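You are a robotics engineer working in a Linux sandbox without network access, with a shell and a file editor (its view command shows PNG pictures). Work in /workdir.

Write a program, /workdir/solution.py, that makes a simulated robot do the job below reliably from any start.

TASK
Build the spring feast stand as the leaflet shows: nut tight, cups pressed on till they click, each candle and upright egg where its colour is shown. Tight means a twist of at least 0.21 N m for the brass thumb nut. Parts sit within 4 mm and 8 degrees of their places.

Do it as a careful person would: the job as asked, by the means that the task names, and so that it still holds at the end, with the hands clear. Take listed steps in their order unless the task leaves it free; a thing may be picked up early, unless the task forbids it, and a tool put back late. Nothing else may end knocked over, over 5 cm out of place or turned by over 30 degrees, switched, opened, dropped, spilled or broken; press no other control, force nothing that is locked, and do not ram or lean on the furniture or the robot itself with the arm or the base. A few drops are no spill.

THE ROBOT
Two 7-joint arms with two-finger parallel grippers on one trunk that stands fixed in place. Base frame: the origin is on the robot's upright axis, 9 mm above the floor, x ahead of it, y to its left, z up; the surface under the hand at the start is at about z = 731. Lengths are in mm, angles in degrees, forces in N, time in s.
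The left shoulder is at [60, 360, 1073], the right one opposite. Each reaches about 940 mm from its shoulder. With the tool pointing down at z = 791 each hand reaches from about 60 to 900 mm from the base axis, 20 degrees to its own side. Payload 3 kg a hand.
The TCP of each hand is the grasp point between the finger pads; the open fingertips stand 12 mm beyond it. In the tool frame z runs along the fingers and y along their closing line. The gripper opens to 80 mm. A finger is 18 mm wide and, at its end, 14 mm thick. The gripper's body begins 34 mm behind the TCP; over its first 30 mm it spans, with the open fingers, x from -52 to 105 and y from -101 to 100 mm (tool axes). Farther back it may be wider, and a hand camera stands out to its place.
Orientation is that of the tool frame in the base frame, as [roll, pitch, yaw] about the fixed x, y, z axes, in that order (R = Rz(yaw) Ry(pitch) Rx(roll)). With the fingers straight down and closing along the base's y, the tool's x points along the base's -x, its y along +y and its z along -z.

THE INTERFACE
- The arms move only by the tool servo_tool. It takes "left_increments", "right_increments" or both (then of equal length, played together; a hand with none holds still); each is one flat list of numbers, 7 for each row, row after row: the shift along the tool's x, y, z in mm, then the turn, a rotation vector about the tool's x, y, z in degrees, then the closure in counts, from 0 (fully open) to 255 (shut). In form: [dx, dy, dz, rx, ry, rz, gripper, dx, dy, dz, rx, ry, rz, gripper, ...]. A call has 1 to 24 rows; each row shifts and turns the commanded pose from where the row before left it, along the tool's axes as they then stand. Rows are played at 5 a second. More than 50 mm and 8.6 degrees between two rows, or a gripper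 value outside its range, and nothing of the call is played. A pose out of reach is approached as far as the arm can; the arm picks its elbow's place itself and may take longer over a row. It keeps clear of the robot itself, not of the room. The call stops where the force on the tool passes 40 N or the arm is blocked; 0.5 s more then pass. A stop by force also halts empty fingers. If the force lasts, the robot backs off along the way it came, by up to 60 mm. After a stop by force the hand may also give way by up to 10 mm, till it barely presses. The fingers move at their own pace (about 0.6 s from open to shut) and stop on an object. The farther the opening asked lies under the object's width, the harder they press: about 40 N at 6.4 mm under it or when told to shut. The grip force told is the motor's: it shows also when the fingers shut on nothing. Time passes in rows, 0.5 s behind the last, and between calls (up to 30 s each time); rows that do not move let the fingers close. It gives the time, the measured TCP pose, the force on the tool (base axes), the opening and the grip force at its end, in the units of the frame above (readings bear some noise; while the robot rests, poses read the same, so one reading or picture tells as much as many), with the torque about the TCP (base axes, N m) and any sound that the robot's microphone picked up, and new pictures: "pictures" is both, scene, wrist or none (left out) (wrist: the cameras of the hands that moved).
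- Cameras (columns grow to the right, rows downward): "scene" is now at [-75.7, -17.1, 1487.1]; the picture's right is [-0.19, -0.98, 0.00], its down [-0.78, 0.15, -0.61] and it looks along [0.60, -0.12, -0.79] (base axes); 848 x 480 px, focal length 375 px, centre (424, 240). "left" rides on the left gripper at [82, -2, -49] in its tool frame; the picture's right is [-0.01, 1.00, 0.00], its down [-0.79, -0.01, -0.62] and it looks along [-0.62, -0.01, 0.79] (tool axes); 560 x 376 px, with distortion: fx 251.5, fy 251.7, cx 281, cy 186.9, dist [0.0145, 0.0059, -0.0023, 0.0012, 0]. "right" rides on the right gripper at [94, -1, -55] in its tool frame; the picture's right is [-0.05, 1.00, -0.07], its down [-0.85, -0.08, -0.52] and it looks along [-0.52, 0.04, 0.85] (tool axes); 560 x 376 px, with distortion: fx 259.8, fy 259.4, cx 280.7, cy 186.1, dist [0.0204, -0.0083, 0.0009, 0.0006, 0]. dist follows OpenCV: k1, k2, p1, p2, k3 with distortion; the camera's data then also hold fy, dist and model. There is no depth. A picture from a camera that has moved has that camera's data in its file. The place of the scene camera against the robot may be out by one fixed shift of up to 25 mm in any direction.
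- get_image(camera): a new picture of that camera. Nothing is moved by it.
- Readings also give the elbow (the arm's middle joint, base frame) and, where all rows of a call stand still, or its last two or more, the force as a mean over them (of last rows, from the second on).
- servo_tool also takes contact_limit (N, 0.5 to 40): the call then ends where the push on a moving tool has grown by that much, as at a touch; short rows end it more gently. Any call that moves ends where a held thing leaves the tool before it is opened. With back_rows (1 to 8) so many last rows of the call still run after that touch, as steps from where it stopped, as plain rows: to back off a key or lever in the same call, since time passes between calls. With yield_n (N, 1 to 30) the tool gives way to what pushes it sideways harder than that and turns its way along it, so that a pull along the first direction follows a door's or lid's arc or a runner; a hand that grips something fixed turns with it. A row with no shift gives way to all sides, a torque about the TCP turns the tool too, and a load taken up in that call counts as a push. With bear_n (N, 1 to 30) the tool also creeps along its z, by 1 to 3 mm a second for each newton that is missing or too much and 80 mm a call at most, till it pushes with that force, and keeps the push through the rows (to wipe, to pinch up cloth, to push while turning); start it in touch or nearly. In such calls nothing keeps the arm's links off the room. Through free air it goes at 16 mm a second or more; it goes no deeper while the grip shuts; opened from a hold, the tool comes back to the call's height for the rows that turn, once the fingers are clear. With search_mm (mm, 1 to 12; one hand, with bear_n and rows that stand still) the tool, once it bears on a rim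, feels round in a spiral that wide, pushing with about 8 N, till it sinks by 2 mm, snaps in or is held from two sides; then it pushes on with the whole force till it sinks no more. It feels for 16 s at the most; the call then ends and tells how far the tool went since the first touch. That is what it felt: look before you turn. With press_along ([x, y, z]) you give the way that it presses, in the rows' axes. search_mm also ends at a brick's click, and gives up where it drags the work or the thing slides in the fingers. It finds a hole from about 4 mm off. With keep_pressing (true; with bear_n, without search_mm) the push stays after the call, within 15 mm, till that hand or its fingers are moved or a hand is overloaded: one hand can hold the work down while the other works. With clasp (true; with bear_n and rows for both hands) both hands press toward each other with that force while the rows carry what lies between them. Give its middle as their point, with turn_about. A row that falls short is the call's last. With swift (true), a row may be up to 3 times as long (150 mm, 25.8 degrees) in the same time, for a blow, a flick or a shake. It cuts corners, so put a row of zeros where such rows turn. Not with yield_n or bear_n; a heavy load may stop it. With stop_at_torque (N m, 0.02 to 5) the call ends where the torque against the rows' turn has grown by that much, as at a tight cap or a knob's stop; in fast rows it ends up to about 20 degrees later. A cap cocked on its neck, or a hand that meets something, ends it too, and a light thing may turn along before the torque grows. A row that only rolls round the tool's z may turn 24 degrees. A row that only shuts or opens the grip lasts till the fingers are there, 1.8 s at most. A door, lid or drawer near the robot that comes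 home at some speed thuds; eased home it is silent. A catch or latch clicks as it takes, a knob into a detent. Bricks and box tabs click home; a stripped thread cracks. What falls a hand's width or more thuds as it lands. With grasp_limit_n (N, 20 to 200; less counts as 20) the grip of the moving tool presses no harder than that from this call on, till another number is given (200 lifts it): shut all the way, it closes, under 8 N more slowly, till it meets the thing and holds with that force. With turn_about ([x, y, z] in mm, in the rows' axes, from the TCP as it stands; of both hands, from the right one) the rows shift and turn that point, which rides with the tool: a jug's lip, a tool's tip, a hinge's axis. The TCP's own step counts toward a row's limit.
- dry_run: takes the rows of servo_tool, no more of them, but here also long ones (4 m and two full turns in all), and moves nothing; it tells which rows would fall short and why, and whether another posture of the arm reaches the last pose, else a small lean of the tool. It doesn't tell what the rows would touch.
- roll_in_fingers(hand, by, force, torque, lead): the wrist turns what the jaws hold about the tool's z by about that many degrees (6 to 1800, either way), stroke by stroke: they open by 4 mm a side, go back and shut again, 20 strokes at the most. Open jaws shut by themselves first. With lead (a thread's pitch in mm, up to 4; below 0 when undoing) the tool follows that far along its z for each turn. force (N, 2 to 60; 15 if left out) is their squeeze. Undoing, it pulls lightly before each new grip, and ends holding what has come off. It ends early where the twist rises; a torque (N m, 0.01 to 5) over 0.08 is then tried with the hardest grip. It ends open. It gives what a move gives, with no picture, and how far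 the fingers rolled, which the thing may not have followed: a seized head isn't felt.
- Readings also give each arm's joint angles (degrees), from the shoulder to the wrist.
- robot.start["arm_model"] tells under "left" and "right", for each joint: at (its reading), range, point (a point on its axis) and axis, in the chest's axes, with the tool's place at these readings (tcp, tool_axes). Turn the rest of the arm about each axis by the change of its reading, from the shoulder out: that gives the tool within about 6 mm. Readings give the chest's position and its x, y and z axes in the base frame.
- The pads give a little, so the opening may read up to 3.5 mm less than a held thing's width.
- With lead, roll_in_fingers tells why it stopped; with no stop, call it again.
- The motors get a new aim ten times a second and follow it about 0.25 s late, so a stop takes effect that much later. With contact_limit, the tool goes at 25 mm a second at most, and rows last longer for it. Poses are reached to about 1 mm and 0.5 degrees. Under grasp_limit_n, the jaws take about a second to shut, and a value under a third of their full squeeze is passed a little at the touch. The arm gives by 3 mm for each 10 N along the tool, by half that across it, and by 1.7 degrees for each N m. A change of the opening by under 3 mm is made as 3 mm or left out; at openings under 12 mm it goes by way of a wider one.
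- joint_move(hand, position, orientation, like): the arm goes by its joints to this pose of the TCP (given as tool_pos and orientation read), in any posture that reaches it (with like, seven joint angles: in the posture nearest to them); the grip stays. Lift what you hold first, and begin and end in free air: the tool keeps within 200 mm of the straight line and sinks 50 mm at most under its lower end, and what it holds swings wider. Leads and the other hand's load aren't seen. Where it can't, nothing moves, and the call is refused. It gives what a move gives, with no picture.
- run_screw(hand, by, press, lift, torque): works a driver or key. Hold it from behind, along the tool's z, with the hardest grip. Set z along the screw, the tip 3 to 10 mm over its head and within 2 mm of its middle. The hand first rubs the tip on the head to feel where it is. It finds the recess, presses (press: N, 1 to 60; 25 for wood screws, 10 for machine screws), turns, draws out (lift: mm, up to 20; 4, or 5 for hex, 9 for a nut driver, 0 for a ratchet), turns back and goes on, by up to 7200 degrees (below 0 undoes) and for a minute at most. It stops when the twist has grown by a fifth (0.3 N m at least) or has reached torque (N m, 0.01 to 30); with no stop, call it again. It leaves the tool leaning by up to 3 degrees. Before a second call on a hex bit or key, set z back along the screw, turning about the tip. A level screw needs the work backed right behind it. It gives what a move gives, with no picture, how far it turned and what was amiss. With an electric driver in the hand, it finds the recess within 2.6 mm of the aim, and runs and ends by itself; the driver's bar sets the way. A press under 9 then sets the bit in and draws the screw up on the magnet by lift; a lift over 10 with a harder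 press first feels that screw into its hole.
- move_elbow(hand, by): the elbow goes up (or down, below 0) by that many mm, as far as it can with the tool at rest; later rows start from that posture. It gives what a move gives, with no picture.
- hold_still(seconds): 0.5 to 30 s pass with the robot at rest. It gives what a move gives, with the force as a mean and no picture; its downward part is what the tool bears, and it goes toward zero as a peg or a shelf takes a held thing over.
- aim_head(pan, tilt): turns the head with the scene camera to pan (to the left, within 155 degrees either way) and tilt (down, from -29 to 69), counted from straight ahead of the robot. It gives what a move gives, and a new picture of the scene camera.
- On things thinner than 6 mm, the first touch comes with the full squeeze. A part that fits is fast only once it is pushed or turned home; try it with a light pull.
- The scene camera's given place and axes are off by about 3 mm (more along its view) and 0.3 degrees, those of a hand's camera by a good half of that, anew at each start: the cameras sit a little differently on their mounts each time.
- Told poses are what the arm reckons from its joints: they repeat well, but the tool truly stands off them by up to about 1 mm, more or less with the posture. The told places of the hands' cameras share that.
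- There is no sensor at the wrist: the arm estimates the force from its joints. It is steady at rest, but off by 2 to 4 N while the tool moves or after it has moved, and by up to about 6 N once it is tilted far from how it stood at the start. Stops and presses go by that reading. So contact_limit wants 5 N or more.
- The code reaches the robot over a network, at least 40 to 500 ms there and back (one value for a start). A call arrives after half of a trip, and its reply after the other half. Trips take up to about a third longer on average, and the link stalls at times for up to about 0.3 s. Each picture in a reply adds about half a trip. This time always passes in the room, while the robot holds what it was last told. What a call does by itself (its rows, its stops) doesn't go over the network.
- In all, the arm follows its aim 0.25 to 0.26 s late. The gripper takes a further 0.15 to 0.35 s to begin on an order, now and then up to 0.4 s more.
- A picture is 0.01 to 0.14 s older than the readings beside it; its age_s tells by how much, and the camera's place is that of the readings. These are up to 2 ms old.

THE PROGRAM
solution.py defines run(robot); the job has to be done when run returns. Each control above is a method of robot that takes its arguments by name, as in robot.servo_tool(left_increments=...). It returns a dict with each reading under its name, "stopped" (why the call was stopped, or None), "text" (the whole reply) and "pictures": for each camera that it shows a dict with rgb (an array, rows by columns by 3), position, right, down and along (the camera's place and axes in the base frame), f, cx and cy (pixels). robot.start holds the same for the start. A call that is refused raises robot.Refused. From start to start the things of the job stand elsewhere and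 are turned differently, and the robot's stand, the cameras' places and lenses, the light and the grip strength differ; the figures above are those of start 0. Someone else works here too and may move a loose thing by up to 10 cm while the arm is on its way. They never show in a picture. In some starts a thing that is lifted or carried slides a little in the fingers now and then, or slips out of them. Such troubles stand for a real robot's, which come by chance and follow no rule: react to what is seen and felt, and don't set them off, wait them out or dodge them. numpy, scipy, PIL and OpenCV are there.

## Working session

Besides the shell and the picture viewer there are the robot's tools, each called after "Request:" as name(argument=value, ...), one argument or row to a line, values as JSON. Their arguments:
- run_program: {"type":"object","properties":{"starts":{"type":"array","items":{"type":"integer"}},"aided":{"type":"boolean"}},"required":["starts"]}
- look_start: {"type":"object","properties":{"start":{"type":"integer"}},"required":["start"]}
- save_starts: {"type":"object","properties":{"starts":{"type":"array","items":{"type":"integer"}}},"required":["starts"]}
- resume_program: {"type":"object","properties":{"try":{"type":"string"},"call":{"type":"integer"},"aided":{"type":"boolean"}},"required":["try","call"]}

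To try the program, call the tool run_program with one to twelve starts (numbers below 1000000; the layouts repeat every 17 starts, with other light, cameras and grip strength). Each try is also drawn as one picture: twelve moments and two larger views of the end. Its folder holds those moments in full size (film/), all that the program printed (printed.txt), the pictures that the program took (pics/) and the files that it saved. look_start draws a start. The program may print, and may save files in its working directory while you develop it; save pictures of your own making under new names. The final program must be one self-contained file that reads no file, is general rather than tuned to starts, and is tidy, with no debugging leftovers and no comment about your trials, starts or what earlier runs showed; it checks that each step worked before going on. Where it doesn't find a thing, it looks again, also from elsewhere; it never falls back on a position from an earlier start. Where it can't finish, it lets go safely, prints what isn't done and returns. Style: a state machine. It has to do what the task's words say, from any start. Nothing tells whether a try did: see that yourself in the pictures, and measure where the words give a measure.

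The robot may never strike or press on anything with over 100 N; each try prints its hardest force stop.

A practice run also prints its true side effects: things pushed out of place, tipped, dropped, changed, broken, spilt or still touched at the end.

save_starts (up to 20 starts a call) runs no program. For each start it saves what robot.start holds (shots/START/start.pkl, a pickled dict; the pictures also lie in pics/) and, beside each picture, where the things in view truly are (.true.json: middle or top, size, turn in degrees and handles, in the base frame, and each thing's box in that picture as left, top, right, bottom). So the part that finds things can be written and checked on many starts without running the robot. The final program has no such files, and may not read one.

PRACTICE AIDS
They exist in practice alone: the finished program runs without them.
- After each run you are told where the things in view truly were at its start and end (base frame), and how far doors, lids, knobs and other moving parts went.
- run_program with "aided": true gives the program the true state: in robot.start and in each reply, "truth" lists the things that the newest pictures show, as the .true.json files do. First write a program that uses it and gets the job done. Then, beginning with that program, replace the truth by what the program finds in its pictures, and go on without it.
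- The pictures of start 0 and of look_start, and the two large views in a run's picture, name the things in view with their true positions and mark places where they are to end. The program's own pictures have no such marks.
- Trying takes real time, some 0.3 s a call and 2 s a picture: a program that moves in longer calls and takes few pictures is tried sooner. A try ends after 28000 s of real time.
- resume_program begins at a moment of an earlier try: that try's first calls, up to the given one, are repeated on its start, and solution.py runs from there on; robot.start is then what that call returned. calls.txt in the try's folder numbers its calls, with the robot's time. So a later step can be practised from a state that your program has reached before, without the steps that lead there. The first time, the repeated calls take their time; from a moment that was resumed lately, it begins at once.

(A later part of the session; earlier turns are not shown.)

```bash
cd /workdir && awk 'length>120{print FILENAME":"FNR":"$0}' src/*.py | sed 's/^src\///' 
```

```text
b_shapes.py:187:    tenon = [(side * x, z) for x, z in ((4.05, 0), (4.05, 2.5 - TENON_LENGTH), (2.75, -TENON_LENGTH)) for side in (-1, 1)]
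b_shapes.py:241:            solids.append(Solid([(x, side * (opening / 2 + y), z) for y, z in section for x in (-half, half)], "finger"))
d_robot.py:137:        return self.play([self.aim @ level(ORIGIN, by) for by in np.linspace(-0.1, 1, rows).clip(0) * degrees], **options)
d_robot.py:148:                stopped = self.call("roll_in_fingers", hand=self.name, by=6, force=30, torque=torque, lead=pitch)["stopped"]
d_robot.py:161:        self.call("joint_move", hand=self.name, position=position.tolist(), orientation=[180.0, 0.0, 180.0], like=EASY_POSTURE)
e_scene.py:215:        if match > max(0.3, 0.75 * scored[0][0]) and all(abs(wrap(yaw - other, period)) > 15 + period / 40 for other in chosen):
e_scene.py:300:        if thing.kind != "arm" and thing.pose.tilt < (12 if thing.kind in ("egg", "candle") else 4) and len(reaches) > 2:
e_scene.py:358:        self.loose = [thing for thing in self.loose if all(thing.share_in(egg) < 0.2 for egg in self.built if egg.kind == "egg")]
e_scene.py:366:        """Brings the loose things up to date with fresh views. Doubtful ones have to hold their own against new guesses."""
f_plan.py:42:    lines = [np.roll((along, *across), k) for along in np.linspace(-1, 1, 15) for across in CORNERS[:4, 1:] for k in range(3)]
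f_plan.py:48:    """How near two hands come, where the second has this pose in the first one's frame. Between fingers it counts fourfold."""
f_plan.py:93:            *(Pinch(Pose(vec(0, -17, 10), turn(X, 90) @ turn(Z, flip)), HUB_HEIGHT, (4,), 10, True) for flip in (0, 180)),
f_plan.py:97:            *(Pinch(Pose(at, turn(X, side) @ turn(Z, flip)), width, backs, 5, True) for side in (90, -90) for flip in (0, 180)
f_plan.py:100:    "nut": [Pinch(Pose(8.5 * Z), 2 * NUT_RADIUS, (6, 9)), Pinch(Pose(8.5 * Z, turn(X, 180)), 2 * NUT_RADIUS, (8.5,), 0, True)],
f_plan.py:133:        for (rank, back), lean in itertools.product(enumerate(pinch.backs), {side * by for by in slants for side in (1, -1)}):
f_plan.py:137:                found.append(Grasp(pinch.cost + 0.7 * slant + 6 * bool(slant) + 8 * rank, tool, width, 28 - held[:, 2].min()))
f_plan.py:172:        """bumps are poses on the way to which the tool met something; other_at is where the other hand is going to be."""
f_plan.py:176:            self.things += [(hand_shape(round(other.width)), tool), *([(other.load.shape, tool @ other.hold)] if other.load else [])]
f_plan.py:180:        self.floor = np.clip(min(feet, default=scene.z), scene.z - 4, scene.z)  # the table's height, by the part to be taken
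f_plan.py:205:        doubt = max(4 + self.variety - 4 * len(self.bumps), 1)  # the fittings are known roughly, till a bump bears them out
f_plan.py:238:        route.cost = (40 * ramp(angles[:, 2].max() - max(angles[0, 2], 35), 0, 60) + 15 * ramp(angles[1:, 3].max(), 157, 170)
f_plan.py:250:        """The route up, over everything and down to the goal, from where the arm can go on to the further poses; or None."""
f_plan.py:284:                options.append((effort + self.strain(tool) + abs(norm(sight) - distance) / 6 + max(slant + 10 - apart, 0)
f_plan.py:314:            if all(unlike(tool, other) > 25 for other in tried) and sum(norm(tool.p - other.p) < 65 for other in tried) < 7:
f_plan.py:342:        return self.best_take(thing, lambda grasp, limit: self.best_option(places, grasp, (NARROW_SPARE,), limit), makeshift)
f_plan.py:359:            relative, openings = first.tool.inverse @ grasp.tool, (first.width + NARROW_SPARE, grasp.width + NARROW_SPARE)
f_plan.py:369:        return self.best_take(thing, lambda grasp, limit: self.second_grasp(grasp, seating_grasps, limit), makeshift=True)
f_plan.py:378:        for *spot, yaw, tip, roll in itertools.product((340, 420, 500, 580), (-240, -120, 0, 120, 240), (170, 240, 310, 380),
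f_plan.py:383:                            + 20 * ramp(scene.room(tool.p), 160, 60) + (abs(yaw) + abs(tip) + abs(roll)) / 8 + self.jitter(), tool))
f_plan.py:387:            if all(planner.gaps(pose, planner.boxes, 35).min() >= 35 for planner, pose in ((self, tool), (taker, goal), (taker, hover))):
f_plan.py:390:                if rows and taker.route(hover, leeway) and Planner(scene, hand.other, other_at=tool).route(hover, leeway):
f_plan.py:399:        takes = [(pose @ grasp.tool, hand_boxes(grasp.width + NARROW_SPARE)) for pose in same_poses(thing.kind, thing.pose)
f_plan.py:405:            return (norm(way) / 8 - min(tall.query(cloud + way)[0].min(), 50) + max(abs(norm(outward + way) - 520), 150) / 2
f_plan.py:410:                       and all(low.query(cloud + part * way)[0].min() > least for part in np.linspace(0.1, 1, 8))), key=cost)
f_plan.py:422:                tool = Pose(flat(thing.centre - 6 * R[:, 2]) + (foot + max(share * height, 2) - (box_corners(fingers) @ R[2]).min()) * Z, R)
f_plan.py:423:                while thing.shape.contains(thing.pose.local(tool.p)) or box_distance(tool.local(cloud), fingers).min() < 3:
g_job.py:12:PECKS = sorted(itertools.product((0, 1.8, -1.8), np.linspace(-2.4, 2.4, 9)), key=lambda xy: math.hypot(0.7 * xy[0], xy[1]))[:19]
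g_job.py:16:MOST_OFF, MOST_LEANS = 3.5, (5.8, 7.5, 9.0)  # how far off a part may look: at first, after some tries, and once it has passed
g_job.py:96:        self.bumps, self.tried = [], []  # poses that the tool did not get to; errands begun since the last grasp or push
g_job.py:125:            reply = hand.play(through([hand.aim, *rows[near:near + 2]], ROW_SHIFT * pace, ROW_TURN * pace) + rows[near + 2:])
g_job.py:311:                    if thing in scene.named(thing)[open_seats.count(str(thing)):] and colours & set(thing.shape.colours)]
g_job.py:315:                scene.review(self.observe(circle(100, 0, 8, spot), scene.things(scene.leaflet), distance=280), self.seat)
g_job.py:371:        for way, part, errand, hand in sorted(attempts, key=lambda attempt: self.tried.count(attempt[2:]) // MOST_ALIKE):
g_job.py:391:            shift *= ramp(now.quality, 0.3, 0.5) * (0.4 + 0.6 * ramp(norm(shift), 1.5, 3))  # a small one is mostly noise
g_job.py:427:        grasp = giving.second_grasp(Grasp(0.0, giver.hold.inverse, giver.held_width), taking.seating_grasps(thing, self.places()))
g_job.py:485:        self.option = replace(self.option, tool=tool, rows=self.planner().route(tool.shifted(hover * target.R[:, 2]), [tool]))
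g_job.py:502:            seen = refit(replace(hand.load, pose=tool @ hold), [view], (), slack=freedom * vec(0.1, 0.1, 1, 0.1, 3, 0.1),
g_job.py:510:        starts = [pads @ Pose(sunk * Z, turn(Y, swung)) @ pads.inverse @ before.pose for sunk in (0, 5, 10) for swung in (0, 9, -9)]
g_job.py:533:        fresh = refit(former, views, others, slack=slack, frame=former.pose, reaches=(12, 6, 3, 2) if seat.parent else (4, 3, 2))
g_job.py:537:        if seat.kind == "candle":  # let go nearer to upright than its cup, it settles on its foot and not against the wall
g_job.py:586:                if hand.meets_twist(NUT_TWIST, NUT_PITCH) or stalls > 1:  # unpressed, the stand may give before that twist
g_job.py:660:        seen = max((refit(replace(thing, pose=pose), views, self.scene.things(thing), slack=slack, frame=Pose(pose(joint)))
g_job.py:671:        sideways = {"count": 3, "distance": 180, "slant": 55} if seat.kind == "egg" else {}  # only so its band shows its lean
```

```bash
cd /workdir && ls && wc -l src/*.py && awk 'length>120 {print FILENAME":"FNR": "length}' src/*.py | wc -l && cat mk && cat dev/ed.py
```

```text
__pycache__
dev
mk
pics
runs
shots
solution.py
src
start0
v
   109 src/a_geometry.py
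   244 src/b_shapes.py
   303 src/c_vision.py
   197 src/d_robot.py
   385 src/e_scene.py
   453 src/f_plan.py
   749 src/g_job.py
  2440 total
53
#!/bin/bash
# ./mk final | ./mk [extra python line]
cd /workdir
if [ "$1" = final ]; then cat src/*.py > solution.py; else cat src/*.py dev/hook.py > solution.py; echo "$1" >> solution.py; fi
python3 -m py_compile solution.py
def sub(f,a,b,n=1):
    f='/workdir/'+f; s=open(f).read()
    assert s.count(a)>=1 and (n==0 or s.count(a)==n),(f,s.count(a),a[:60])
    open(f,'w').write(s.replace(a,b))
def between(f,a,b,new):
    """replace from the start of a up to the start of b"""
    f='/workdir/'+f; s=open(f).read(); i=s.index(a); j=s.index(b,i+1) if b else len(s)
    open(f,'w').write(s[:i]+new+s[j:])
```

```bash
cd /workdir && cat src/g_job.py
```

```text
# ---------------------------------------------------------------- the job

# For each kind of part: the squeeze (N), how far above its seat it can first touch, and how far short it may stop.
SQUEEZE = {"egg": 35, "hub": 40, "arm": 200, "dish": 200, "nut": 200, "cup": 200, "pot": 20, "candle": 30}
LEAD_IN = {"egg": 14, "hub": 48, "arm": 19, "dish": 28, "nut": 14, "cup": 8, "pot": 15, "candle": 21}
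SHORT = {"egg": 7, "hub": 3, "arm": 3.5, "dish": 3, "nut": 9.5, "cup": 6, "pot": 4, "candle": 5}
TOUCH, GUARD = 6.5, 9.0  # N, at which a move ends when seating a part, and when reaching for one
NUT_TWIST, NUT_PRESS = 0.23, 12.0  # N m that the nut has to stand, and N that keep the light stand from turning along
NUT_PITCH, MOST_STROKES = 1.25, 27  # a stroke is a good half turn
CUP_PRESSES = [(10, 0), (20, 0), (27, 0), (30, 0), (30, -3), (35, 0), (35, 3), (35, -5)]  # N, and degrees of rocking
MOST_BEARING, GIVE = 30, 0.7  # a harder press is made by going deeper, by this many mm for each N
PECKS = sorted(itertools.product((0, 1.8, -1.8), np.linspace(-2.4, 2.4, 9)), key=lambda xy: math.hypot(0.7 * xy[0], xy[1]))[:19]
SURVEY_HEIGHT = 1090.0
SURVEY = [(430, 370, 12), (430, 110, 15), (400, 110, 40), (450, 370, 38)]  # x, y to the hand's side, camera pitch
HOVER, OVERTRAVEL = 20.0, 16.0  # how far before a first touch a part slows down, and how far under its place it may go
MOST_OFF, MOST_LEANS = 3.5, (5.8, 7.5, 9.0)  # how far off a part may look: at first, after some tries, and once it has passed
FREE_STANDING = ("egg", "pot", "candle")
MOST_TROUBLES, MOST_ROUNDS = 12, 24  # for one seat
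MOST_ALIKE = 3  # after so many tries in one way, the other ways go first


@dataclass(eq=False)
class Seat:
    """Where a part belongs, as a pose on the stand or on the part that fills the parent seat."""
    kind: str
    colour: str
    offset: Pose
    parent: "Seat" = None
    thing: Thing = None
    passed: bool = False  # its part has been seen in place
    done: bool = False  # and nothing has cast doubt on that since
    rounds: int = 0  # how often it has been worked on
    resets: int = 0  # how often its part sat askew

    def __str__(self):
        return f"{self.colour} {self.kind}" if self.colour else self.kind

    @property
    def shape(self):
        return shape_of(self.kind, self.colour)

    def pose(self, stand):
        return (self.parent.thing.pose if self.parent else stand.pose) @ self.offset

    def ideal(self, stand):
        return (self.parent.ideal(stand) if self.parent else stand.pose) @ self.offset


def leaflet_steps(scale, egg_colours, candle_colours):
    """The seats, in the leaflet's order."""
    def seat(kind, at, R=np.eye(3), colour=None, parent=None):
        return Seat(kind, colour, Pose(scale * at, R), parent)

    top = (FLANGE_TOP + HUB_HEIGHT) * Z
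    eggs = [seat("egg", at + EGG_SEAT * Z, colour=colour) for at, colour in zip(RING_PLACES, egg_colours)]
    arms = [seat("arm", top + SOCKET_CIRCLE * R[:, 0], R) for R in QUARTERS]
    cups = [seat("cup", vec(ARM_REACH, 0, DISC_TOP), parent=arm) for arm in arms]
    candles = [seat("candle", CUP_FLOOR * Z, colour=colour, parent=cup) for cup, colour in zip(cups, candle_colours)]
    return [*eggs, seat("hub", FLANGE_TOP * Z), *arms, seat("dish", top), seat("nut", top + DISH_FLOOR * Z),
            *cups, seat("pot", top + DISH_FLOOR * Z), *candles]


class State(Enum):
    SURVEY = auto()
    READ_LEAFLET = auto()
    CHOOSE = auto()
    SEARCH = auto()
    LOCATE = auto()
    PLAN = auto()
    PUSH = auto()
    PICK = auto()
    HAND_OVER = auto()
    SET_ASIDE = auto()
    ALIGN = auto()
    INSERT = auto()
    TIGHTEN = auto()
    PRESS = auto()
    RELEASE = auto()
    VERIFY = auto()
    INSPECT = auto()
    RECOVER = auto()
    FINISH = auto()
    END = auto()


class Builder:
    """The state machine. Each state is the method of its name, and returns the next state."""

    def __init__(self, robot):
        readings = dict(robot.start)
        self.robot, self.hands = robot, [Hand(name, robot, readings) for name in ("left", "right")]
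        self.hands[0].other, self.hands[1].other = reversed(self.hands)
        self.hand, self.scene, self.seats = self.hands[0], None, []
        self.seat = self.thing = self.option = self.errand = None  # the errand is the state that follows the pick
        self.troubles = self.misses = 0
        self.bumps, self.tried = [], []  # poses that the tool did not get to; errands begun since the last grasp or push
        self.rest_force, self.gripped, self.slant, self.inspected = ORIGIN, None, 0.0, False

    def run(self, state=State.SURVEY):
        while state is not State.END:
            try:
                state = getattr(self, state.name.lower())()
            except (Trouble, self.robot.Refused) as trouble:
                print(f"{state.name.lower()} ({self.seat or 'start'}): {trouble}")
                self.troubles += 1
                state = State.RECOVER if self.troubles <= MOST_TROUBLES else State.FINISH
                if self.troubles > MOST_TROUBLES + 3:
                    state = State.END
        missing = [str(seat) for seat in self.seats if not seat.done] if self.seats else ["everything"]
        print("Not done: " + ", ".join(missing) if missing else "The feast stand is built.")

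    # ---- moving and looking

    def planner(self, *ignore, hand=None):
        variety = self.troubles + (self.seat.rounds // 4 if self.seat else 0)
        return Planner(self.scene, hand or self.hand, ignore, variety, self.bumps)

    def travel(self, rows):
        """Plays the rows. Where the arm falls short of one, it is given the rest in smaller steps."""
        hand = self.hand
        if not rows:
            raise Trouble("no free way for the hand")
        for pace in (1, 0.25, 0.1):
            near = int(np.argmin([unlike(row, hand.pose) for row in rows])) if pace < 1 else 0
            reply = hand.play(through([hand.aim, *rows[near:near + 2]], ROW_SHIFT * pace, ROW_TURN * pace) + rows[near + 2:])
            if reply["stopped"]:
                raise Trouble(reply["stopped"])
            if norm(hand.pose.p - rows[-1].p) < 8 and norm(turn_vector(hand.pose.R.T @ rows[-1].R)) < 3:
                return
        raise Trouble("the hand fell short of its goal")

    def park(self, hand):
        """Takes the hand up and out of the way, and sets its elbow right."""
        self.hand = hand
        y = np.clip(self.scene.stand.pose.p[1] + (530 if self.troubles else 430) * hand.side, -600, 600)
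        home = Pose([480, y, self.scene.z + 330], DOWN)
        if unlike(hand.pose, home) > 15:
            rows = self.planner().route(home)
            if rows:
                self.travel(rows)
            elif self.creep(Pose([*hand.aim.p[:2], home.p[2] + 40], hand.aim.R), 2 * GUARD) > 80:
                raise Trouble("the hand can't get clear")
        if hand.crooked or unlike(hand.pose, home) > 15:
            with suppress(self.robot.Refused):
                hand.straighten(home.p)
        hand.parked = hand.linkage.forearm(hand.joints)

    def use(self, hand):
        self.park(hand.other)
        if hand.crooked:
            self.park(hand)
        self.hand = hand

    def hand_for(self, point):
        """The hand on the point's side of the table."""
        return self.hands[int(point[1] < 0.7 * self.scene.stand.pose.p[1])]

    def observe(self, points, own=(), count=2, **options):
        """Views of the points from several sides."""
        views = []
        for _ in range(count):
            self.travel(self.planner().viewpoint(points, self.scene.things(*own), views, **options))
            views.append(self.hand.look())
        return views

    def overlook(self):
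        """Views of the stand and its surroundings from high up."""
        return self.observe(self.scene.stand.pose(circle(120, 10, 8)), self.scene.things(), count=3, distance=380)

    def creep(self, goal, limit):
        """Goes slowly to the goal, or till a touch. Gives the distance that is left."""
        self.hand.play(between(self.hand.aim, goal, 2.5, 2.0), contact_limit=limit)
        return norm(self.hand.pose.p - goal.p)

    def ease_off(self):
        """Lifts the tool till it no longer presses."""
        for _ in range(3):
            push = self.hand.force[2] - self.rest_force[2]
            if push > 4:
                self.hand.move(self.hand.aim.shifted(0.45 * (push - 1) * Z), pace=0.1)

    def track_stand(self, views):
        """Follows the stand in the views; if it isn't there, looks for it from higher up."""
        scene = self.scene
        if not scene.track_stand(views):
            views = self.overlook()
            if not scene.track_stand(views):
                fit = find_stand(views)
                if fit.support > 0.3:
                    scene.move_stand(Pose([*fit.pose.p[:2], scene.stand.pose.p[2]], fit.pose.R))
                raise Trouble("the stand is not where it was")

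    def close_in(self, tool):
        if self.creep(tool, GUARD) > 3:
            self.bumps.append(tool)
            raise Trouble("the hand met something on its way to the part")

    def take(self, thing, tool, width):
        """Reaches for the part from just before it, and shuts the fingers on it."""
        hand = self.hand
        self.rest_force = hand.force
        self.close_in(tool)
        self.ease_off()
        hold = tool.inverse @ thing.pose
        hand.grip(0, grasp_limit_n=SQUEEZE[thing.kind])
        if abs(hand.width - width) > 4.5 or hand.width < 1:
            self.bumps.append(tool)
            raise Trouble("the fingers missed the part")
        beside = hand.pose.local(tool.p) * (1, 0, 1)  # along the closing line, the pads centre the part
        hand.load, hand.hold, hand.held_width = thing, hold.shifted(beside), hand.width
        self.gripped, self.misses, self.tried = hand.look(at_load=True), 0, []

    def let_go(self, hand, back=40):
        """Opens the fingers and draws them back off the part."""
        hand.load = None
        hand.grip(hand.held_width + NARROW_SPARE)
        hand.move(hand.aim @ Pose(-back * Z), pace=0.15)

    # ---- states

    def survey(self):
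        height = max(SURVEY_HEIGHT, *(hand.pose.p[2] for hand in self.hands))
        for hand in self.hands:
            hand.move(Pose([*hand.pose.p[:2], height], DOWN), pace=0.7)
        for hand in sorted(self.hands, key=lambda hand: -hand.side * hand.pose.p[1]):
            hand.move(Pose([450, 370 * hand.side, height], DOWN), pace=0.7)
        views = []
        for hand in self.hands:
            pictures = []
            for x, y, pitch in SURVEY:
                lean = angle(hand.mount.R[:, 2], Z) - pitch + 4 * self.troubles
                hand.move(Pose([x, y * hand.side, height], turn(Y, lean) @ DOWN))
                pictures.append(hand.picture())
            hand.calibrate(pictures)
            views += [hand.view(picture) for picture in pictures]
        scene = Scene(views)
        if scene.stand.quality < 0.4 or scene.leaflet.quality < 0.75:
            raise Trouble("the stand or the leaflet was not found")
        scene.detect(views)
        scene.fittings = find_fittings(views, scene.table, scene.things())
        self.scene = scene
        return State.READ_LEAFLET

    def read_leaflet(self):
        """Reads the colours from close by, and measures the stand there."""
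        scene, stand, leaflet = self.scene, self.scene.stand, self.scene.leaflet
        self.use(self.hand_for(leaflet.pose.p - 50 * Y))
        view, = self.observe(leaflet.pose(circle(PLAN_RADIUS - 6, 0, 8)), [leaflet], count=1, distance=190)
        eggs = read_colours(view, leaflet, RING_PLACES)
        candles = read_colours(view, leaflet, [(SOCKET_CIRCLE + ARM_REACH) * R[:, 0] for R in QUARTERS])
        if not (eggs and candles):
            raise Trouble("the leaflet's colours are unclear")
        views = self.observe(stand.pose(circle(100, 10, 8)), [stand], count=3, distance=270)
        fit = fit_shape(stand.shape, stand.pose, views, scene.things(stand), (5, 5, 5, 0.001, 0.001, 3), stretch=0.02)
        if fit.support < 0.5 - 0.03 * self.troubles:
            self.track_stand(views)
            raise Trouble("the stand is not where it was")
        scene.rescale(fit.pose, fit.scale)
        self.seats, self.troubles = leaflet_steps(scene.scale, eggs, candles), 0
        return State.CHOOSE

    def places(self):
        """The poses in which the next part may go on the stand."""
        seats = [seat for seat in self.seats if str(seat) == str(self.seat) and (seat is self.seat or not seat.thing)]
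        return [place for seat in seats for place in self.places_at(seat, seat.pose(self.scene.stand))]

    def places_at(self, seat, pose):
        """An egg that has toppled may go into its ring at a lesser slant, to be righted from there."""
        slants = [side * by for by in range(16, round(self.slant) - 19, 16) for side in (1, -1)]
        return [Place(same.turned(turn(same.R[:, 1], slant), same(EGG_PIVOT * Z)).shifted(abs(slant) / 25 * Z), seat,
                      slant and 60 + abs(slant)) for same in same_poses(seat.kind, pose) for slant in (0, *slants)]

    def choose(self):
        """Takes up the leaflet's next step, with the part that is the easiest to get at."""
        if self.scene.jolted and self.seat and self.seat.done:
            self.scene.jolted = False
            for seat in self.seats:
                seat.done &= seat.kind not in FREE_STANDING or seat is self.seat
        self.seat, self.slant = next((seat for seat in self.seats if not seat.done), None), 0.0
        if not self.seat:
            return State.INSPECT
        self.seat.rounds += not self.seat.passed
        if self.seat.rounds + self.seat.resets > MOST_ROUNDS:
            return State.FINISH
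        for hand in self.hands:  # after a miss, the part's colour is judged more leniently
            hand.tone.leeway = tuple((colour, 0.3 * (self.troubles % 3)) for colour in self.seat.shape.colours)
        if self.seat.thing:
            return State.VERIFY
        wanted = sum(str(seat) == str(self.seat) and not seat.thing for seat in self.seats)
        candidates = self.scene.named(self.seat)[:wanted]
        if not candidates:
            return State.SEARCH
        costs = {}
        for thing in candidates if len(candidates) > 1 else ():
            hand = self.hand_for(thing.centre)
            option = self.planner(thing, hand.other, hand=hand).transfer(thing, self.places())
            costs[thing] = option.cost if option else math.inf
            if costs[thing] < 35:
                break
        self.thing = min(costs, key=costs.get, default=candidates[0])
        return State.LOCATE

    def search(self):
        """Looks over the table from nearer by till the wanted part shows up, first where it may have been mistaken."""
        scene = self.scene
        spots = scene.table(vec(*itertools.product((-90, 110, 310), (-480, -240, 0, 240, 480), [20])))
< truncated lines 307-456 >
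        hand, thing = self.hand, self.hand.load
        self.use(hand)
        self.measure_hold()
        self.plan_put(self.planner().free_places(thing, range(len(RESTS[thing.kind]))), 30)
        self.travel(self.option.rows)
        self.rest_force = hand.force
        self.creep(self.option.tool.shifted(-10 * Z), TOUCH)
        self.ease_off()
        self.let_go(hand)
        self.scene.loose.append(thing)
        return State.CHOOSE

    def align(self):
        """Brings the part over its seat, and measures both."""
        scene, hand = self.scene, self.hand
        self.use(hand)
        hover = LEAD_IN[self.seat.kind] + HOVER
        self.plan_put(self.places(), hover)
        seat = self.seat = self.option.place.seat
        relative = seat.pose(scene.stand).inverse @ self.option.place.pose
        mouth = seat.pose(scene.stand)(circle(8, LEAD_IN[seat.kind] if seat.kind != "arm" else 2, 6))
        views = self.observe(mouth, [scene.stand, seat.parent and seat.parent.thing], R=self.option.tool.R)
        slid = self.measure_hold()
        self.track_stand(views)
        if self.misses:
            scene.review(views)
        target = self.refine_seat(seat, views)
        tool = target @ relative @ hand.hold.inverse
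        self.option = replace(self.option, tool=tool, rows=self.planner().route(tool.shifted(hover * target.R[:, 2]), [tool]))
        if slid or not self.option.rows:
            self.plan_put(self.places_at(seat, target), hover)
        return State.INSERT

    def measure_hold(self):
        """Follows the part if it has slid or swung between the pads since they shut. Tells whether it has.

        Both pictures are fitted alike, so that only the change counts, not the errors of a single view.
        """
        if self.hand.load.kind == "egg":  # too round to be judged in one view, and its ring centres it
            return False
        hand, view, down = self.hand, self.hand.look(at_load=True), -self.hand.pose.R[2]
        pads = Pose(PAD_MIDDLE * Z, turn(Y, math.degrees(math.atan2(down[0], down[2]))))

        def fit(view, hold, freedom, reaches=(12, 6, 3, 2)):
            tool = view.pose @ hand.mount.inverse
            seen = refit(replace(hand.load, pose=tool @ hold), [view], (), slack=freedom * vec(0.1, 0.1, 1, 0.1, 3, 0.1),
                         frame=tool @ pads, reaches=reaches)
            return replace(seen, pose=tool.inverse @ seen.pose)

        before = fit(self.gripped, hand.hold, 1)
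        unmoved = fit(view, before.pose, 0.003, (2,))
        if unmoved.quality > 0.8 * before.quality or before.quality < 0.2:
            return False
        starts = [pads @ Pose(sunk * Z, turn(Y, swung)) @ pads.inverse @ before.pose for sunk in (0, 5, 10) for swung in (0, 9, -9)]
        now = max((fit(view, start, 1) for start in starts), key=lambda seen: seen.quality)
        moved = norm(now.pose(now.shape.core) - before.pose(now.shape.core), axis=1).max()
        if moved < 2 or now.quality < max(unmoved.quality / 0.75, 0.6 * before.quality):
            return False
        hand.hold, self.gripped = now.pose @ before.pose.inverse @ hand.hold, view
        return True

    def refine_seat(self, seat, views):
        """The seat's pose, from the very part that forms it."""
        scene, stand = self.scene, self.scene.stand
        pose = seat.pose(stand)
        if seat.kind in ("egg", "pot"):
            return pose
        if seat.kind == "cup":
            former, slack = seat.parent.thing, (0.2, 0.1, 0.1, 0.2, 1, 3)
        elif seat.kind == "candle":
            former, slack = seat.parent.thing, (4, 4, 1, 0.5, 0.5, 0.01)
        elif seat.kind == "arm":
            former, slack = next(t for t in scene.built if t.kind == "hub"), (1, 1, 0.05, 0.01, 0.01, 3)
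        else:
            former, slack = scene.thing("post", None, stand.pose), (1, 1, 0.05, 0.001, 0.001, 0.1)
        others = scene.things(former, stand if former.kind == "post" else None)
        fresh = refit(former, views, others, slack=slack, frame=former.pose, reaches=(12, 6, 3, 2) if seat.parent else (4, 3, 2))
        if fresh.quality > 0.2:
            pose = fresh.pose @ former.pose.inverse @ pose
            former.pose = fresh.pose
        if seat.kind == "candle":  # let go nearer to upright than its cup, it settles on its foot and not against the wall
            pose = pose.turned(turn(swing(pose.R[:, 2], Z), 0.6), pose(10 * Z))
        return pose

    def insert(self):
        """Lowers the part till it touches; where that is too early, tries a little to the sides."""
        hand, kind, tool = self.hand, self.seat.kind, self.option.tool
        axis = self.seat.pose(self.scene.stand).R[:, 2]
        self.travel(self.option.rows)
        height, hand.heard = LEAD_IN[kind] + 5, ""
        for dx, dy in PECKS:
            aim = tool.shifted(turn(Z, spin_of(tool.R)) @ vec(dx, dy, 0))
            hand.move(aim.shifted(height * axis), pace=0.1, contact_limit=GUARD)
            self.rest_force = hand.force
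            if self.creep(aim.shifted(-OVERTRAVEL * axis), TOUCH) < 1:
                raise Trouble("the part met no seat")
            short = (hand.pose.p - tool.p) @ axis
            if short < SHORT[kind]:
                return {"nut": State.TIGHTEN, "cup": State.PRESS}.get(kind, State.RELEASE)
            height = short + 5
            hand.move(hand.aim.shifted(5 * axis), pace=0.1)
        raise Trouble("the part does not go into its seat")

    def tighten(self):
        """Screws the nut down till it gets no lower and the hardest grip slides round it; then tries its twist."""
        hand, nut, height = self.hand, self.hand.load, self.scene.scale * NUT_HEIGHT
        seated = self.seat.pose(self.scene.stand)(height * Z)
        top = vec(*seated[:2], nut.pose.p[2] + height)
        felt, stalls = {}, 0  # the height of its top after so many strokes
        self.scene.loose.append(nut)
        hand.load = None
        for strokes in range(1, MOST_STROKES):
            hand.twist(max(hand.roll_left(1), 20), bear_n=NUT_PRESS if strokes > 1 else TOUCH)
            self.ease_off()
            if hand.width < hand.held_width - 3:
                raise Trouble("the nut has left the fingers")
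            hand.grip(hand.held_width + NARROW_SPARE)
            top[2] -= NUT_PITCH / 2
            stalled = False
            if strokes % 3 == 0 or top[2] < seated[2] + 1.5:
                top[2] = felt[strokes] = self.feel_nut(top)
                since = max((k for k in felt if k <= strokes - 2), default=0)
                stalled = since and felt[since] - top[2] < (strokes - since) * NUT_PITCH / 4
            nut.pose = Pose(top - height * Z)
            if stalled and top[2] > seated[2] + 2.5:
                break
            self.regrip_nut(top)
            stalls = stalls + 1 if stalled else 0
            if stalled:
                if hand.meets_twist(NUT_TWIST, NUT_PITCH) or stalls > 1:  # unpressed, the stand may give before that twist
                    self.scene.loose.remove(nut)
                    return State.RELEASE
                self.regrip_nut(top)
        raise Trouble("the nut does not go down")

    def regrip_nut(self, top):
        """Rolls the open fingers back, and shuts them on the nut that has its top here."""
        hand = self.hand
        hand.move(Pose([*top[:2], max(hand.aim.p[2], top[2] + 2)], hand.aim.R))
        hand.twist(-hand.roll_left(-1), 14)
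        hand.move(Pose(top + 2 * Z, turn(Z, spin_of(hand.pose.R)) @ DOWN), pace=0.15)
        hand.grip(0, grasp_limit_n=SQUEEZE["nut"])
        if abs(hand.width - hand.held_width) > 3:
            raise Trouble("the fingers missed the nut")

    def feel_nut(self, top):
        """The height of the nut's top, felt with the fingertips on both sides of the rod."""
        hand = self.hand
        hand.move(Pose(top + (FINGERTIP + 3) * Z, turn(Z, spin_of(hand.pose.R)) @ DOWN), pace=0.15)
        hand.grip(NUT_RADIUS)
        hand.play(between(hand.aim, hand.aim.shifted(-9 * Z), 0.6, 2.0), contact_limit=TOUCH)
        hand.rest(8, bear_n=TOUCH)
        height = hand.pose.p[2] - FINGERTIP
        self.ease_off()
        hand.move(hand.aim.shifted(3 * Z))
        hand.grip(hand.held_width + NARROW_SPARE)
        return height

    def press(self):
        """Presses the cup along its peg till it snaps. The arm gives under the press, and the hand leans with it."""
        hand, arm = self.hand, self.seat.parent.ideal(self.scene.stand)
        touch, pivot = hand.pose, arm(vec(-6, 0, -9))
        lever = norm(flat(hand.load.pose.p - pivot))

        def bear(force, sag):
            leant = touch.turned(turn(arm.R[:, 1], sag), pivot)
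            leant = leant.shifted((hand.aim.p[2] - leant.p[2]) * Z)
            rows = between(hand.aim, leant, 1.5, 1.5)
            hand.play(rows + [leant] * max(7 - len(rows), 3), bear_n=min(force, MOST_BEARING), keep_pressing=True)
            if force > MOST_BEARING:
                hand.play([hand.aim @ Pose(GIVE * (force - MOST_BEARING) * Z)] * 4)

        sags = {}
        for force, rock in CUP_PRESSES:
            sag = max(math.degrees((touch.p[2] - hand.pose.p[2] - 1.5) / lever), 0)
            bear(force, sags.setdefault(force, sag) if force < MOST_BEARING else sag + rock)
            if "snap" in hand.heard:
                break
        if sags.get(20, 0) > 2:
            bear(10, sags[20])
        bear(4, 0)
        if "snap" not in hand.heard:
            raise Trouble("the cup did not snap on")
        askew = heading(arm.local(hand.load.pose.p))  # the arm has play in the hub
        hand.move(hand.aim.turned(turn(Z, -askew), arm.p), pace=0.1)
        return State.RELEASE

    def release(self):
        self.ease_off()
        self.let_go(self.hand)
        self.seat.thing = self.thing
        self.scene.built.append(self.thing)
        return State.VERIFY

    def sight(self, seat, views):
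        """The seat's part as the views show it, and whether that is in its place."""
        thing, place, joint = seat.thing, seat.pose(self.scene.stand), ORIGIN
        slack = (0.3, 0.3, 0.02, 3, 3, 3) if len(views) == 1 else (2, 2, 2, 10, 10, 10)
        starts = [thing.pose, min(same_poses(seat.kind, place), key=lambda pose: norm(pose.R - thing.pose.R))]
        if seat.kind == "egg":  # it can rest in its ring at any slant
            joint = EGG_PIVOT * Z
            starts += [place.turned(turn(turn(Z, yaw)[:, 0], slant), place(joint))
                       for slant in (25, 55, 85) for yaw in range(0, 360, 45)]
        seen = max((refit(replace(thing, pose=pose), views, self.scene.things(thing), slack=slack, frame=Pose(pose(joint)))
                    for pose in starts), key=lambda fit: fit.quality)
        off = norm((seen.pose(joint) - place(joint)) * (1, 1, 0.65))  # heights are known less well
        lean = max(angle(seen.pose.R[:, 2], place.R[:, 2]), seen.pose.tilt)
        most_lean = MOST_LEANS[2 if seat.passed else seat.resets > 3 or seat.kind not in FREE_STANDING]
        return seen, seat.kind == "cup" or off < MOST_OFF and lean < most_lean

    def verify(self):
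        """Looks whether the part sits in its place. If it doesn't, it is taken up again."""
        scene, seat = self.scene, self.seat
        self.thing = thing = seat.thing
        sideways = {"count": 3, "distance": 180, "slant": 55} if seat.kind == "egg" else {}  # only so its band shows its lean
        seen, in_place = thing, False
        if seat.passed:
            self.use(self.hand_for(thing.centre))
        elif not sideways:
            views = [self.hand.look()]
            scene.track_stand(views)
            seen, in_place = self.sight(seat, views)
        if not (in_place and seen.quality > 0.45):
            views = self.observe(thing.pose(thing.shape.core[:12]), [thing], **sideways)
            self.track_stand(views)
            seen, in_place = self.sight(seat, views)
        clear = seen.quality > GOOD_ENOUGH
        if in_place or clear:
            thing.pose = seen.pose
        felt_home = seat.kind not in FREE_STANDING and seen.quality > 0.15
        if seat.kind in ("nut", "cup") or (in_place if clear else felt_home):
            seat.done, seat.passed, self.troubles, self.bumps = True, True, 0, []
            return State.CHOOSE
        if not clear:
            self.unseat()
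            raise Trouble("the part has left its seat")
        print(f"The {thing} sits askew, and is set anew.")
        seat.passed, seat.resets = False, seat.resets + 1
        return State.PLAN if seat.rounds + seat.resets <= MOST_ROUNDS else State.FINISH

    def inspect(self):
        """Looks the whole stand over, in case a later step has upset an earlier one. The eggs need a closer look."""
        scene = self.scene
        if self.inspected:
            return State.FINISH
        views = self.observe(scene.stand.pose(circle(90, 100, 8)), scene.things(scene.leaflet), count=4, distance=300)
        self.track_stand(views)
        self.inspected = True
        for seat in self.seats:
            if seat.kind in FREE_STANDING:
                seen, in_place = (None, False) if seat.kind == "egg" else self.sight(seat, views)
                seat.done = in_place and seen.quality > GOOD_ENOUGH
        return State.CHOOSE

    def recover(self):
        """Backs the hand off, and goes on from what is still held."""
        hand = self.hand
        if not self.scene:
            return State.SURVEY
        planner = self.planner()
        cramped = planner.gaps(hand.pose, planner.boxes, 25).min() < 25
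        if not hand.load:
            hand.grip(max(hand.opening, hand.width + NARROW_SPARE * (hand.opening == 0 and hand.width > 1)))
        if cramped or hand.pose.p[2] < self.scene.z + CARRY_HEIGHT:
            self.creep(hand.aim.shifted(35 * Z) if hand.load else hand.aim @ Pose(-45 * Z), 2 * GUARD)
        if self.troubles % 3 == 0 or min(hand.roll_left(1), hand.roll_left(-1)) < -12:
            self.park(hand)
        self.hand = hand.other if hand.other.load else hand
        if self.troubles % 4 == 0:  # what is known of the stand and its surroundings may be wrong
            views = self.overlook()
            self.track_stand(views)
            self.scene.review(views)
        if self.hand.load:
            self.misses += 1
            return self.errand if self.misses < 2 else State.SET_ASIDE
        return State.CHOOSE if self.seats else State.READ_LEAFLET

    def finish(self):
        for hand in (hand for hand in self.hands if hand.load):
            try:
                self.hand = hand
                self.set_aside()
            except Trouble:
                self.hand = hand
                self.creep(Pose([*hand.aim.p[:2], self.scene.z], hand.aim.R), TOUCH)
                self.let_go(hand)
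        for hand in (self.hand, self.hand.other) if self.scene else ():
            self.park(hand)
        return State.END


def run(robot):
    Builder(robot).run()
```

```bash
cd /workdir && sed -n 303,460p src/g_job.py
```

```text
    def search(self):
        """Looks over the table from nearer by till the wanted part shows up, first where it may have been mistaken."""
        scene = self.scene
        spots = scene.table(vec(*itertools.product((-90, 110, 310), (-480, -240, 0, 240, 480), [20])))
        here = flat(self.hand.pose.p) + (scene.z + 20) * Z
        colours = {alike for colour in self.seat.shape.colours for alike in ALIKE.get(colour, ["brass"])}
        open_seats = [str(seat) for seat in self.seats if not seat.thing]
        mistaken = [thing.centre for thing in scene.loose
                    if thing in scene.named(thing)[open_seats.count(str(thing)):] and colours & set(thing.shape.colours)]
        for spot in mistaken + sorted([here, *spots], key=lambda spot: norm(spot - here)):
            if not scene.leaflet.shape.contains(scene.leaflet.pose.local(spot)):
                self.use(self.hand_for(spot))
                scene.review(self.observe(circle(100, 0, 8, spot), scene.things(scene.leaflet), distance=280), self.seat)
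                if scene.named(self.seat):
                    return State.CHOOSE
        self.troubles += 3
        raise Trouble("the part is nowhere to be seen")

    def locate(self):
        """Measures the part and its neighbours from close by."""
        scene, last_seen = self.scene, self.thing.centre
        self.use(self.hand_for(last_seen))
        views = self.observe(self.thing.pose(self.thing.shape.core[:12]), [self.thing])
        if norm(flat(last_seen - scene.stand.pose.p)) < TRAY_RADIUS:
            self.track_stand(views)
        scene.review(views, self.thing)
        near = [thing for thing in scene.named(self.thing) if norm(thing.centre - last_seen) < 30]
        if not near:
            raise Trouble("the part is not where it was")
        self.thing = near[0]
        if self.thing.quality < 0.48 - 0.02 * self.troubles:
            scene.loose.remove(self.thing)
            raise Trouble("the part can't be made out")
        if self.on_rod(self.thing):
            self.thing.pose = Pose(self.thing.centre - self.thing.shape.centre)
        return State.PLAN

    def on_rod(self, thing):
        return thing.kind == "nut" and norm(flat(thing.centre - self.scene.stand.pose.p)) < 6

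    def plan(self):
        """Finds a way to get the part to its seat: with one hand, through both, or else by making room first."""
        self.slant = self.thing.pose.tilt * (self.thing.kind == "egg")
        scene, thing, places = self.scene, self.thing, self.places()
        self.use(self.hand)
        hands = [hand for hand in (self.hand, self.hand.other)
                 if hand is self.hand or hand.side * (thing.centre - scene.stand.pose.p)[1] > -200]

        def seat_it(hand):
            return self.planner(thing, hand.other, hand=hand).transfer(thing, places, makeshift=self.slant > 45)

        def pass_it(hand):
            return thing.pose.tilt > 30 and thing.kind != "egg" and self.planner(thing, hand.other, hand=hand).relay(
                thing, self.planner(thing, hand, hand=hand.other).seating_grasps(thing, places))

        def move_it(hand, part=thing, *gone):
            planner = self.planner(part, hand.other, *gone, hand=hand)
            return planner.transfer(part, planner.free_places(part, {0, part.rest}), makeshift=True)

        def push_it(hand):
            return thing in scene.loose and self.planner(thing, hand.other, hand=hand).push(thing)

        neighbours = sorted((t for t in scene.loose if 0 < norm(t.centre - thing.centre) < 140),
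                            key=lambda t: norm(t.centre - thing.centre) - t.centre[2])
        ways = [(seat_it, thing, State.ALIGN), (pass_it, thing, State.HAND_OVER), (move_it, thing, State.SET_ASIDE)]
        ways += [(lambda hand, part=part: move_it(hand, thing, part) and move_it(hand, part), part, State.SET_ASIDE)
                 for part in neighbours[:3]]
        attempts = [(*way, hand) for way in [*ways, (push_it, thing, None)] for hand in hands]
        for way, part, errand, hand in sorted(attempts, key=lambda attempt: self.tried.count(attempt[2:]) // MOST_ALIKE):
            self.option = way(hand)
            if self.option:
                self.thing, self.errand = part, errand
                self.tried.append((errand, hand))
                self.use(hand)
                return State.PICK if errand else State.PUSH
        raise Trouble("there is no room to take the part")

    def reach(self):
        """Brings the hand just before the part, and makes sure that it is still there."""
        hand, thing = self.hand, self.thing
        hand.grip(self.option.width + self.option.spare)
        self.travel(self.option.rows)
        view, others = hand.look(), self.scene.things(thing)
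        if view.sees(thing.pose(thing.shape.core), others).mean() > 0.3:
            now = refit(thing, [view], others, slack=(3, 3, 0.1, 1, 1, 3))
            shift = flat(now.centre - thing.centre) * (now.quality > 0.2)
            if norm(shift) > 4 or now.quality <= 0.2 and thing in self.scene.loose:
                raise Trouble("the part is not where it was")
            shift *= ramp(now.quality, 0.3, 0.5) * (0.4 + 0.6 * ramp(norm(shift), 1.5, 3))  # a small one is mostly noise
            thing.pose, self.option.tool = thing.pose.shifted(shift), self.option.tool.shifted(shift)

    def push(self):
        self.reach()
        hand, tool, stroke = self.hand, self.option.tool, self.option.stroke
        self.close_in(tool)
        left = self.creep(tool.shifted(stroke), TOUCH)
        self.thing.pose, self.tried = self.thing.pose.shifted(stroke - left * unit(stroke)), []
        behind = hand.aim.shifted(-4 * unit(stroke))
        hand.move(behind, behind @ Pose(-50 * Z), pace=0.15)
        return State.CHOOSE

    def pick(self):
        self.reach()
        self.take(self.thing, self.option.tool, self.option.width)
        if self.thing is self.seat.thing:
            self.unseat()
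        self.scene.loose.remove(self.thing)
        if self.on_rod(self.thing):
            high = self.thing.pose.p[2] > self.seat.pose(self.scene.stand).p[2] + 5
            if not high or self.creep(self.hand.aim.shifted(8 * Z), TOUCH) > 1:  # it has taken the thread already
                return State.TIGHTEN
        self.hand.move(self.hand.aim.shifted(50 * Z), pace=0.15)
        return self.errand

    def unseat(self):
        self.scene.built.remove(self.seat.thing)
        self.scene.loose.append(self.seat.thing)
        self.seat.thing, self.seat.passed, self.scene.jolted = None, False, True

    def hand_over(self):
        """Passes a part that lay on its side to the other hand, which takes it from its top."""
        giver, taker, thing = self.hand, self.hand.other, self.hand.load
        self.use(giver)
        giving, taking = self.planner(taker), self.planner(giver, hand=taker)
        grasp = giving.second_grasp(Grasp(0.0, giver.hold.inverse, giver.held_width), taking.seating_grasps(thing, self.places()))
        self.travel(grasp and giving.meeting(taking, grasp))
        self.measure_hold()
        self.hand, views = taker, []
        taker.grip(grasp.width + NARROW_SPARE)
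        before = thing.pose @ grasp.tool @ Pose(-(grasp.hover + 30) * Z)
        self.travel(self.planner().route(before, [thing.pose @ grasp.tool]))
        for aside in (45, -45, 0):
            rows = self.planner().line(before @ Pose(aside * Y))
            if rows:
                self.travel(rows)
                views.append(taker.look())
        seen = refit(thing, views, [(fingers_shape(round(giver.width)), giver.pose)], slack=(2, 2, 2, 4, 4, 4))
        if seen.quality < 0.25:
            raise Trouble("the part is not in the hand as expected")
        thing.pose, giver.hold, tool = seen.pose, giver.pose.inverse @ seen.pose, seen.pose @ grasp.tool
        self.travel(self.planner().line(tool @ Pose(-(grasp.hover + 10) * Z)))
        self.take(thing, tool, grasp.width)
        self.errand = State.ALIGN
        self.let_go(giver, 100)
        self.gripped = taker.look(at_load=True)
        return State.ALIGN

    def plan_put(self, places, hover):
        grasp = Grasp(0.0, self.hand.hold.inverse, self.hand.held_width, hover)
        self.option = self.planner().best_option(places, grasp, (NARROW_SPARE,))
        if not self.option:
            raise Trouble("there is no room to put the part down")

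    def set_aside(self):
        hand, thing = self.hand, self.hand.load
        self.use(hand)
        self.measure_hold()
        self.plan_put(self.planner().free_places(thing, range(len(RESTS[thing.kind]))), 30)
```

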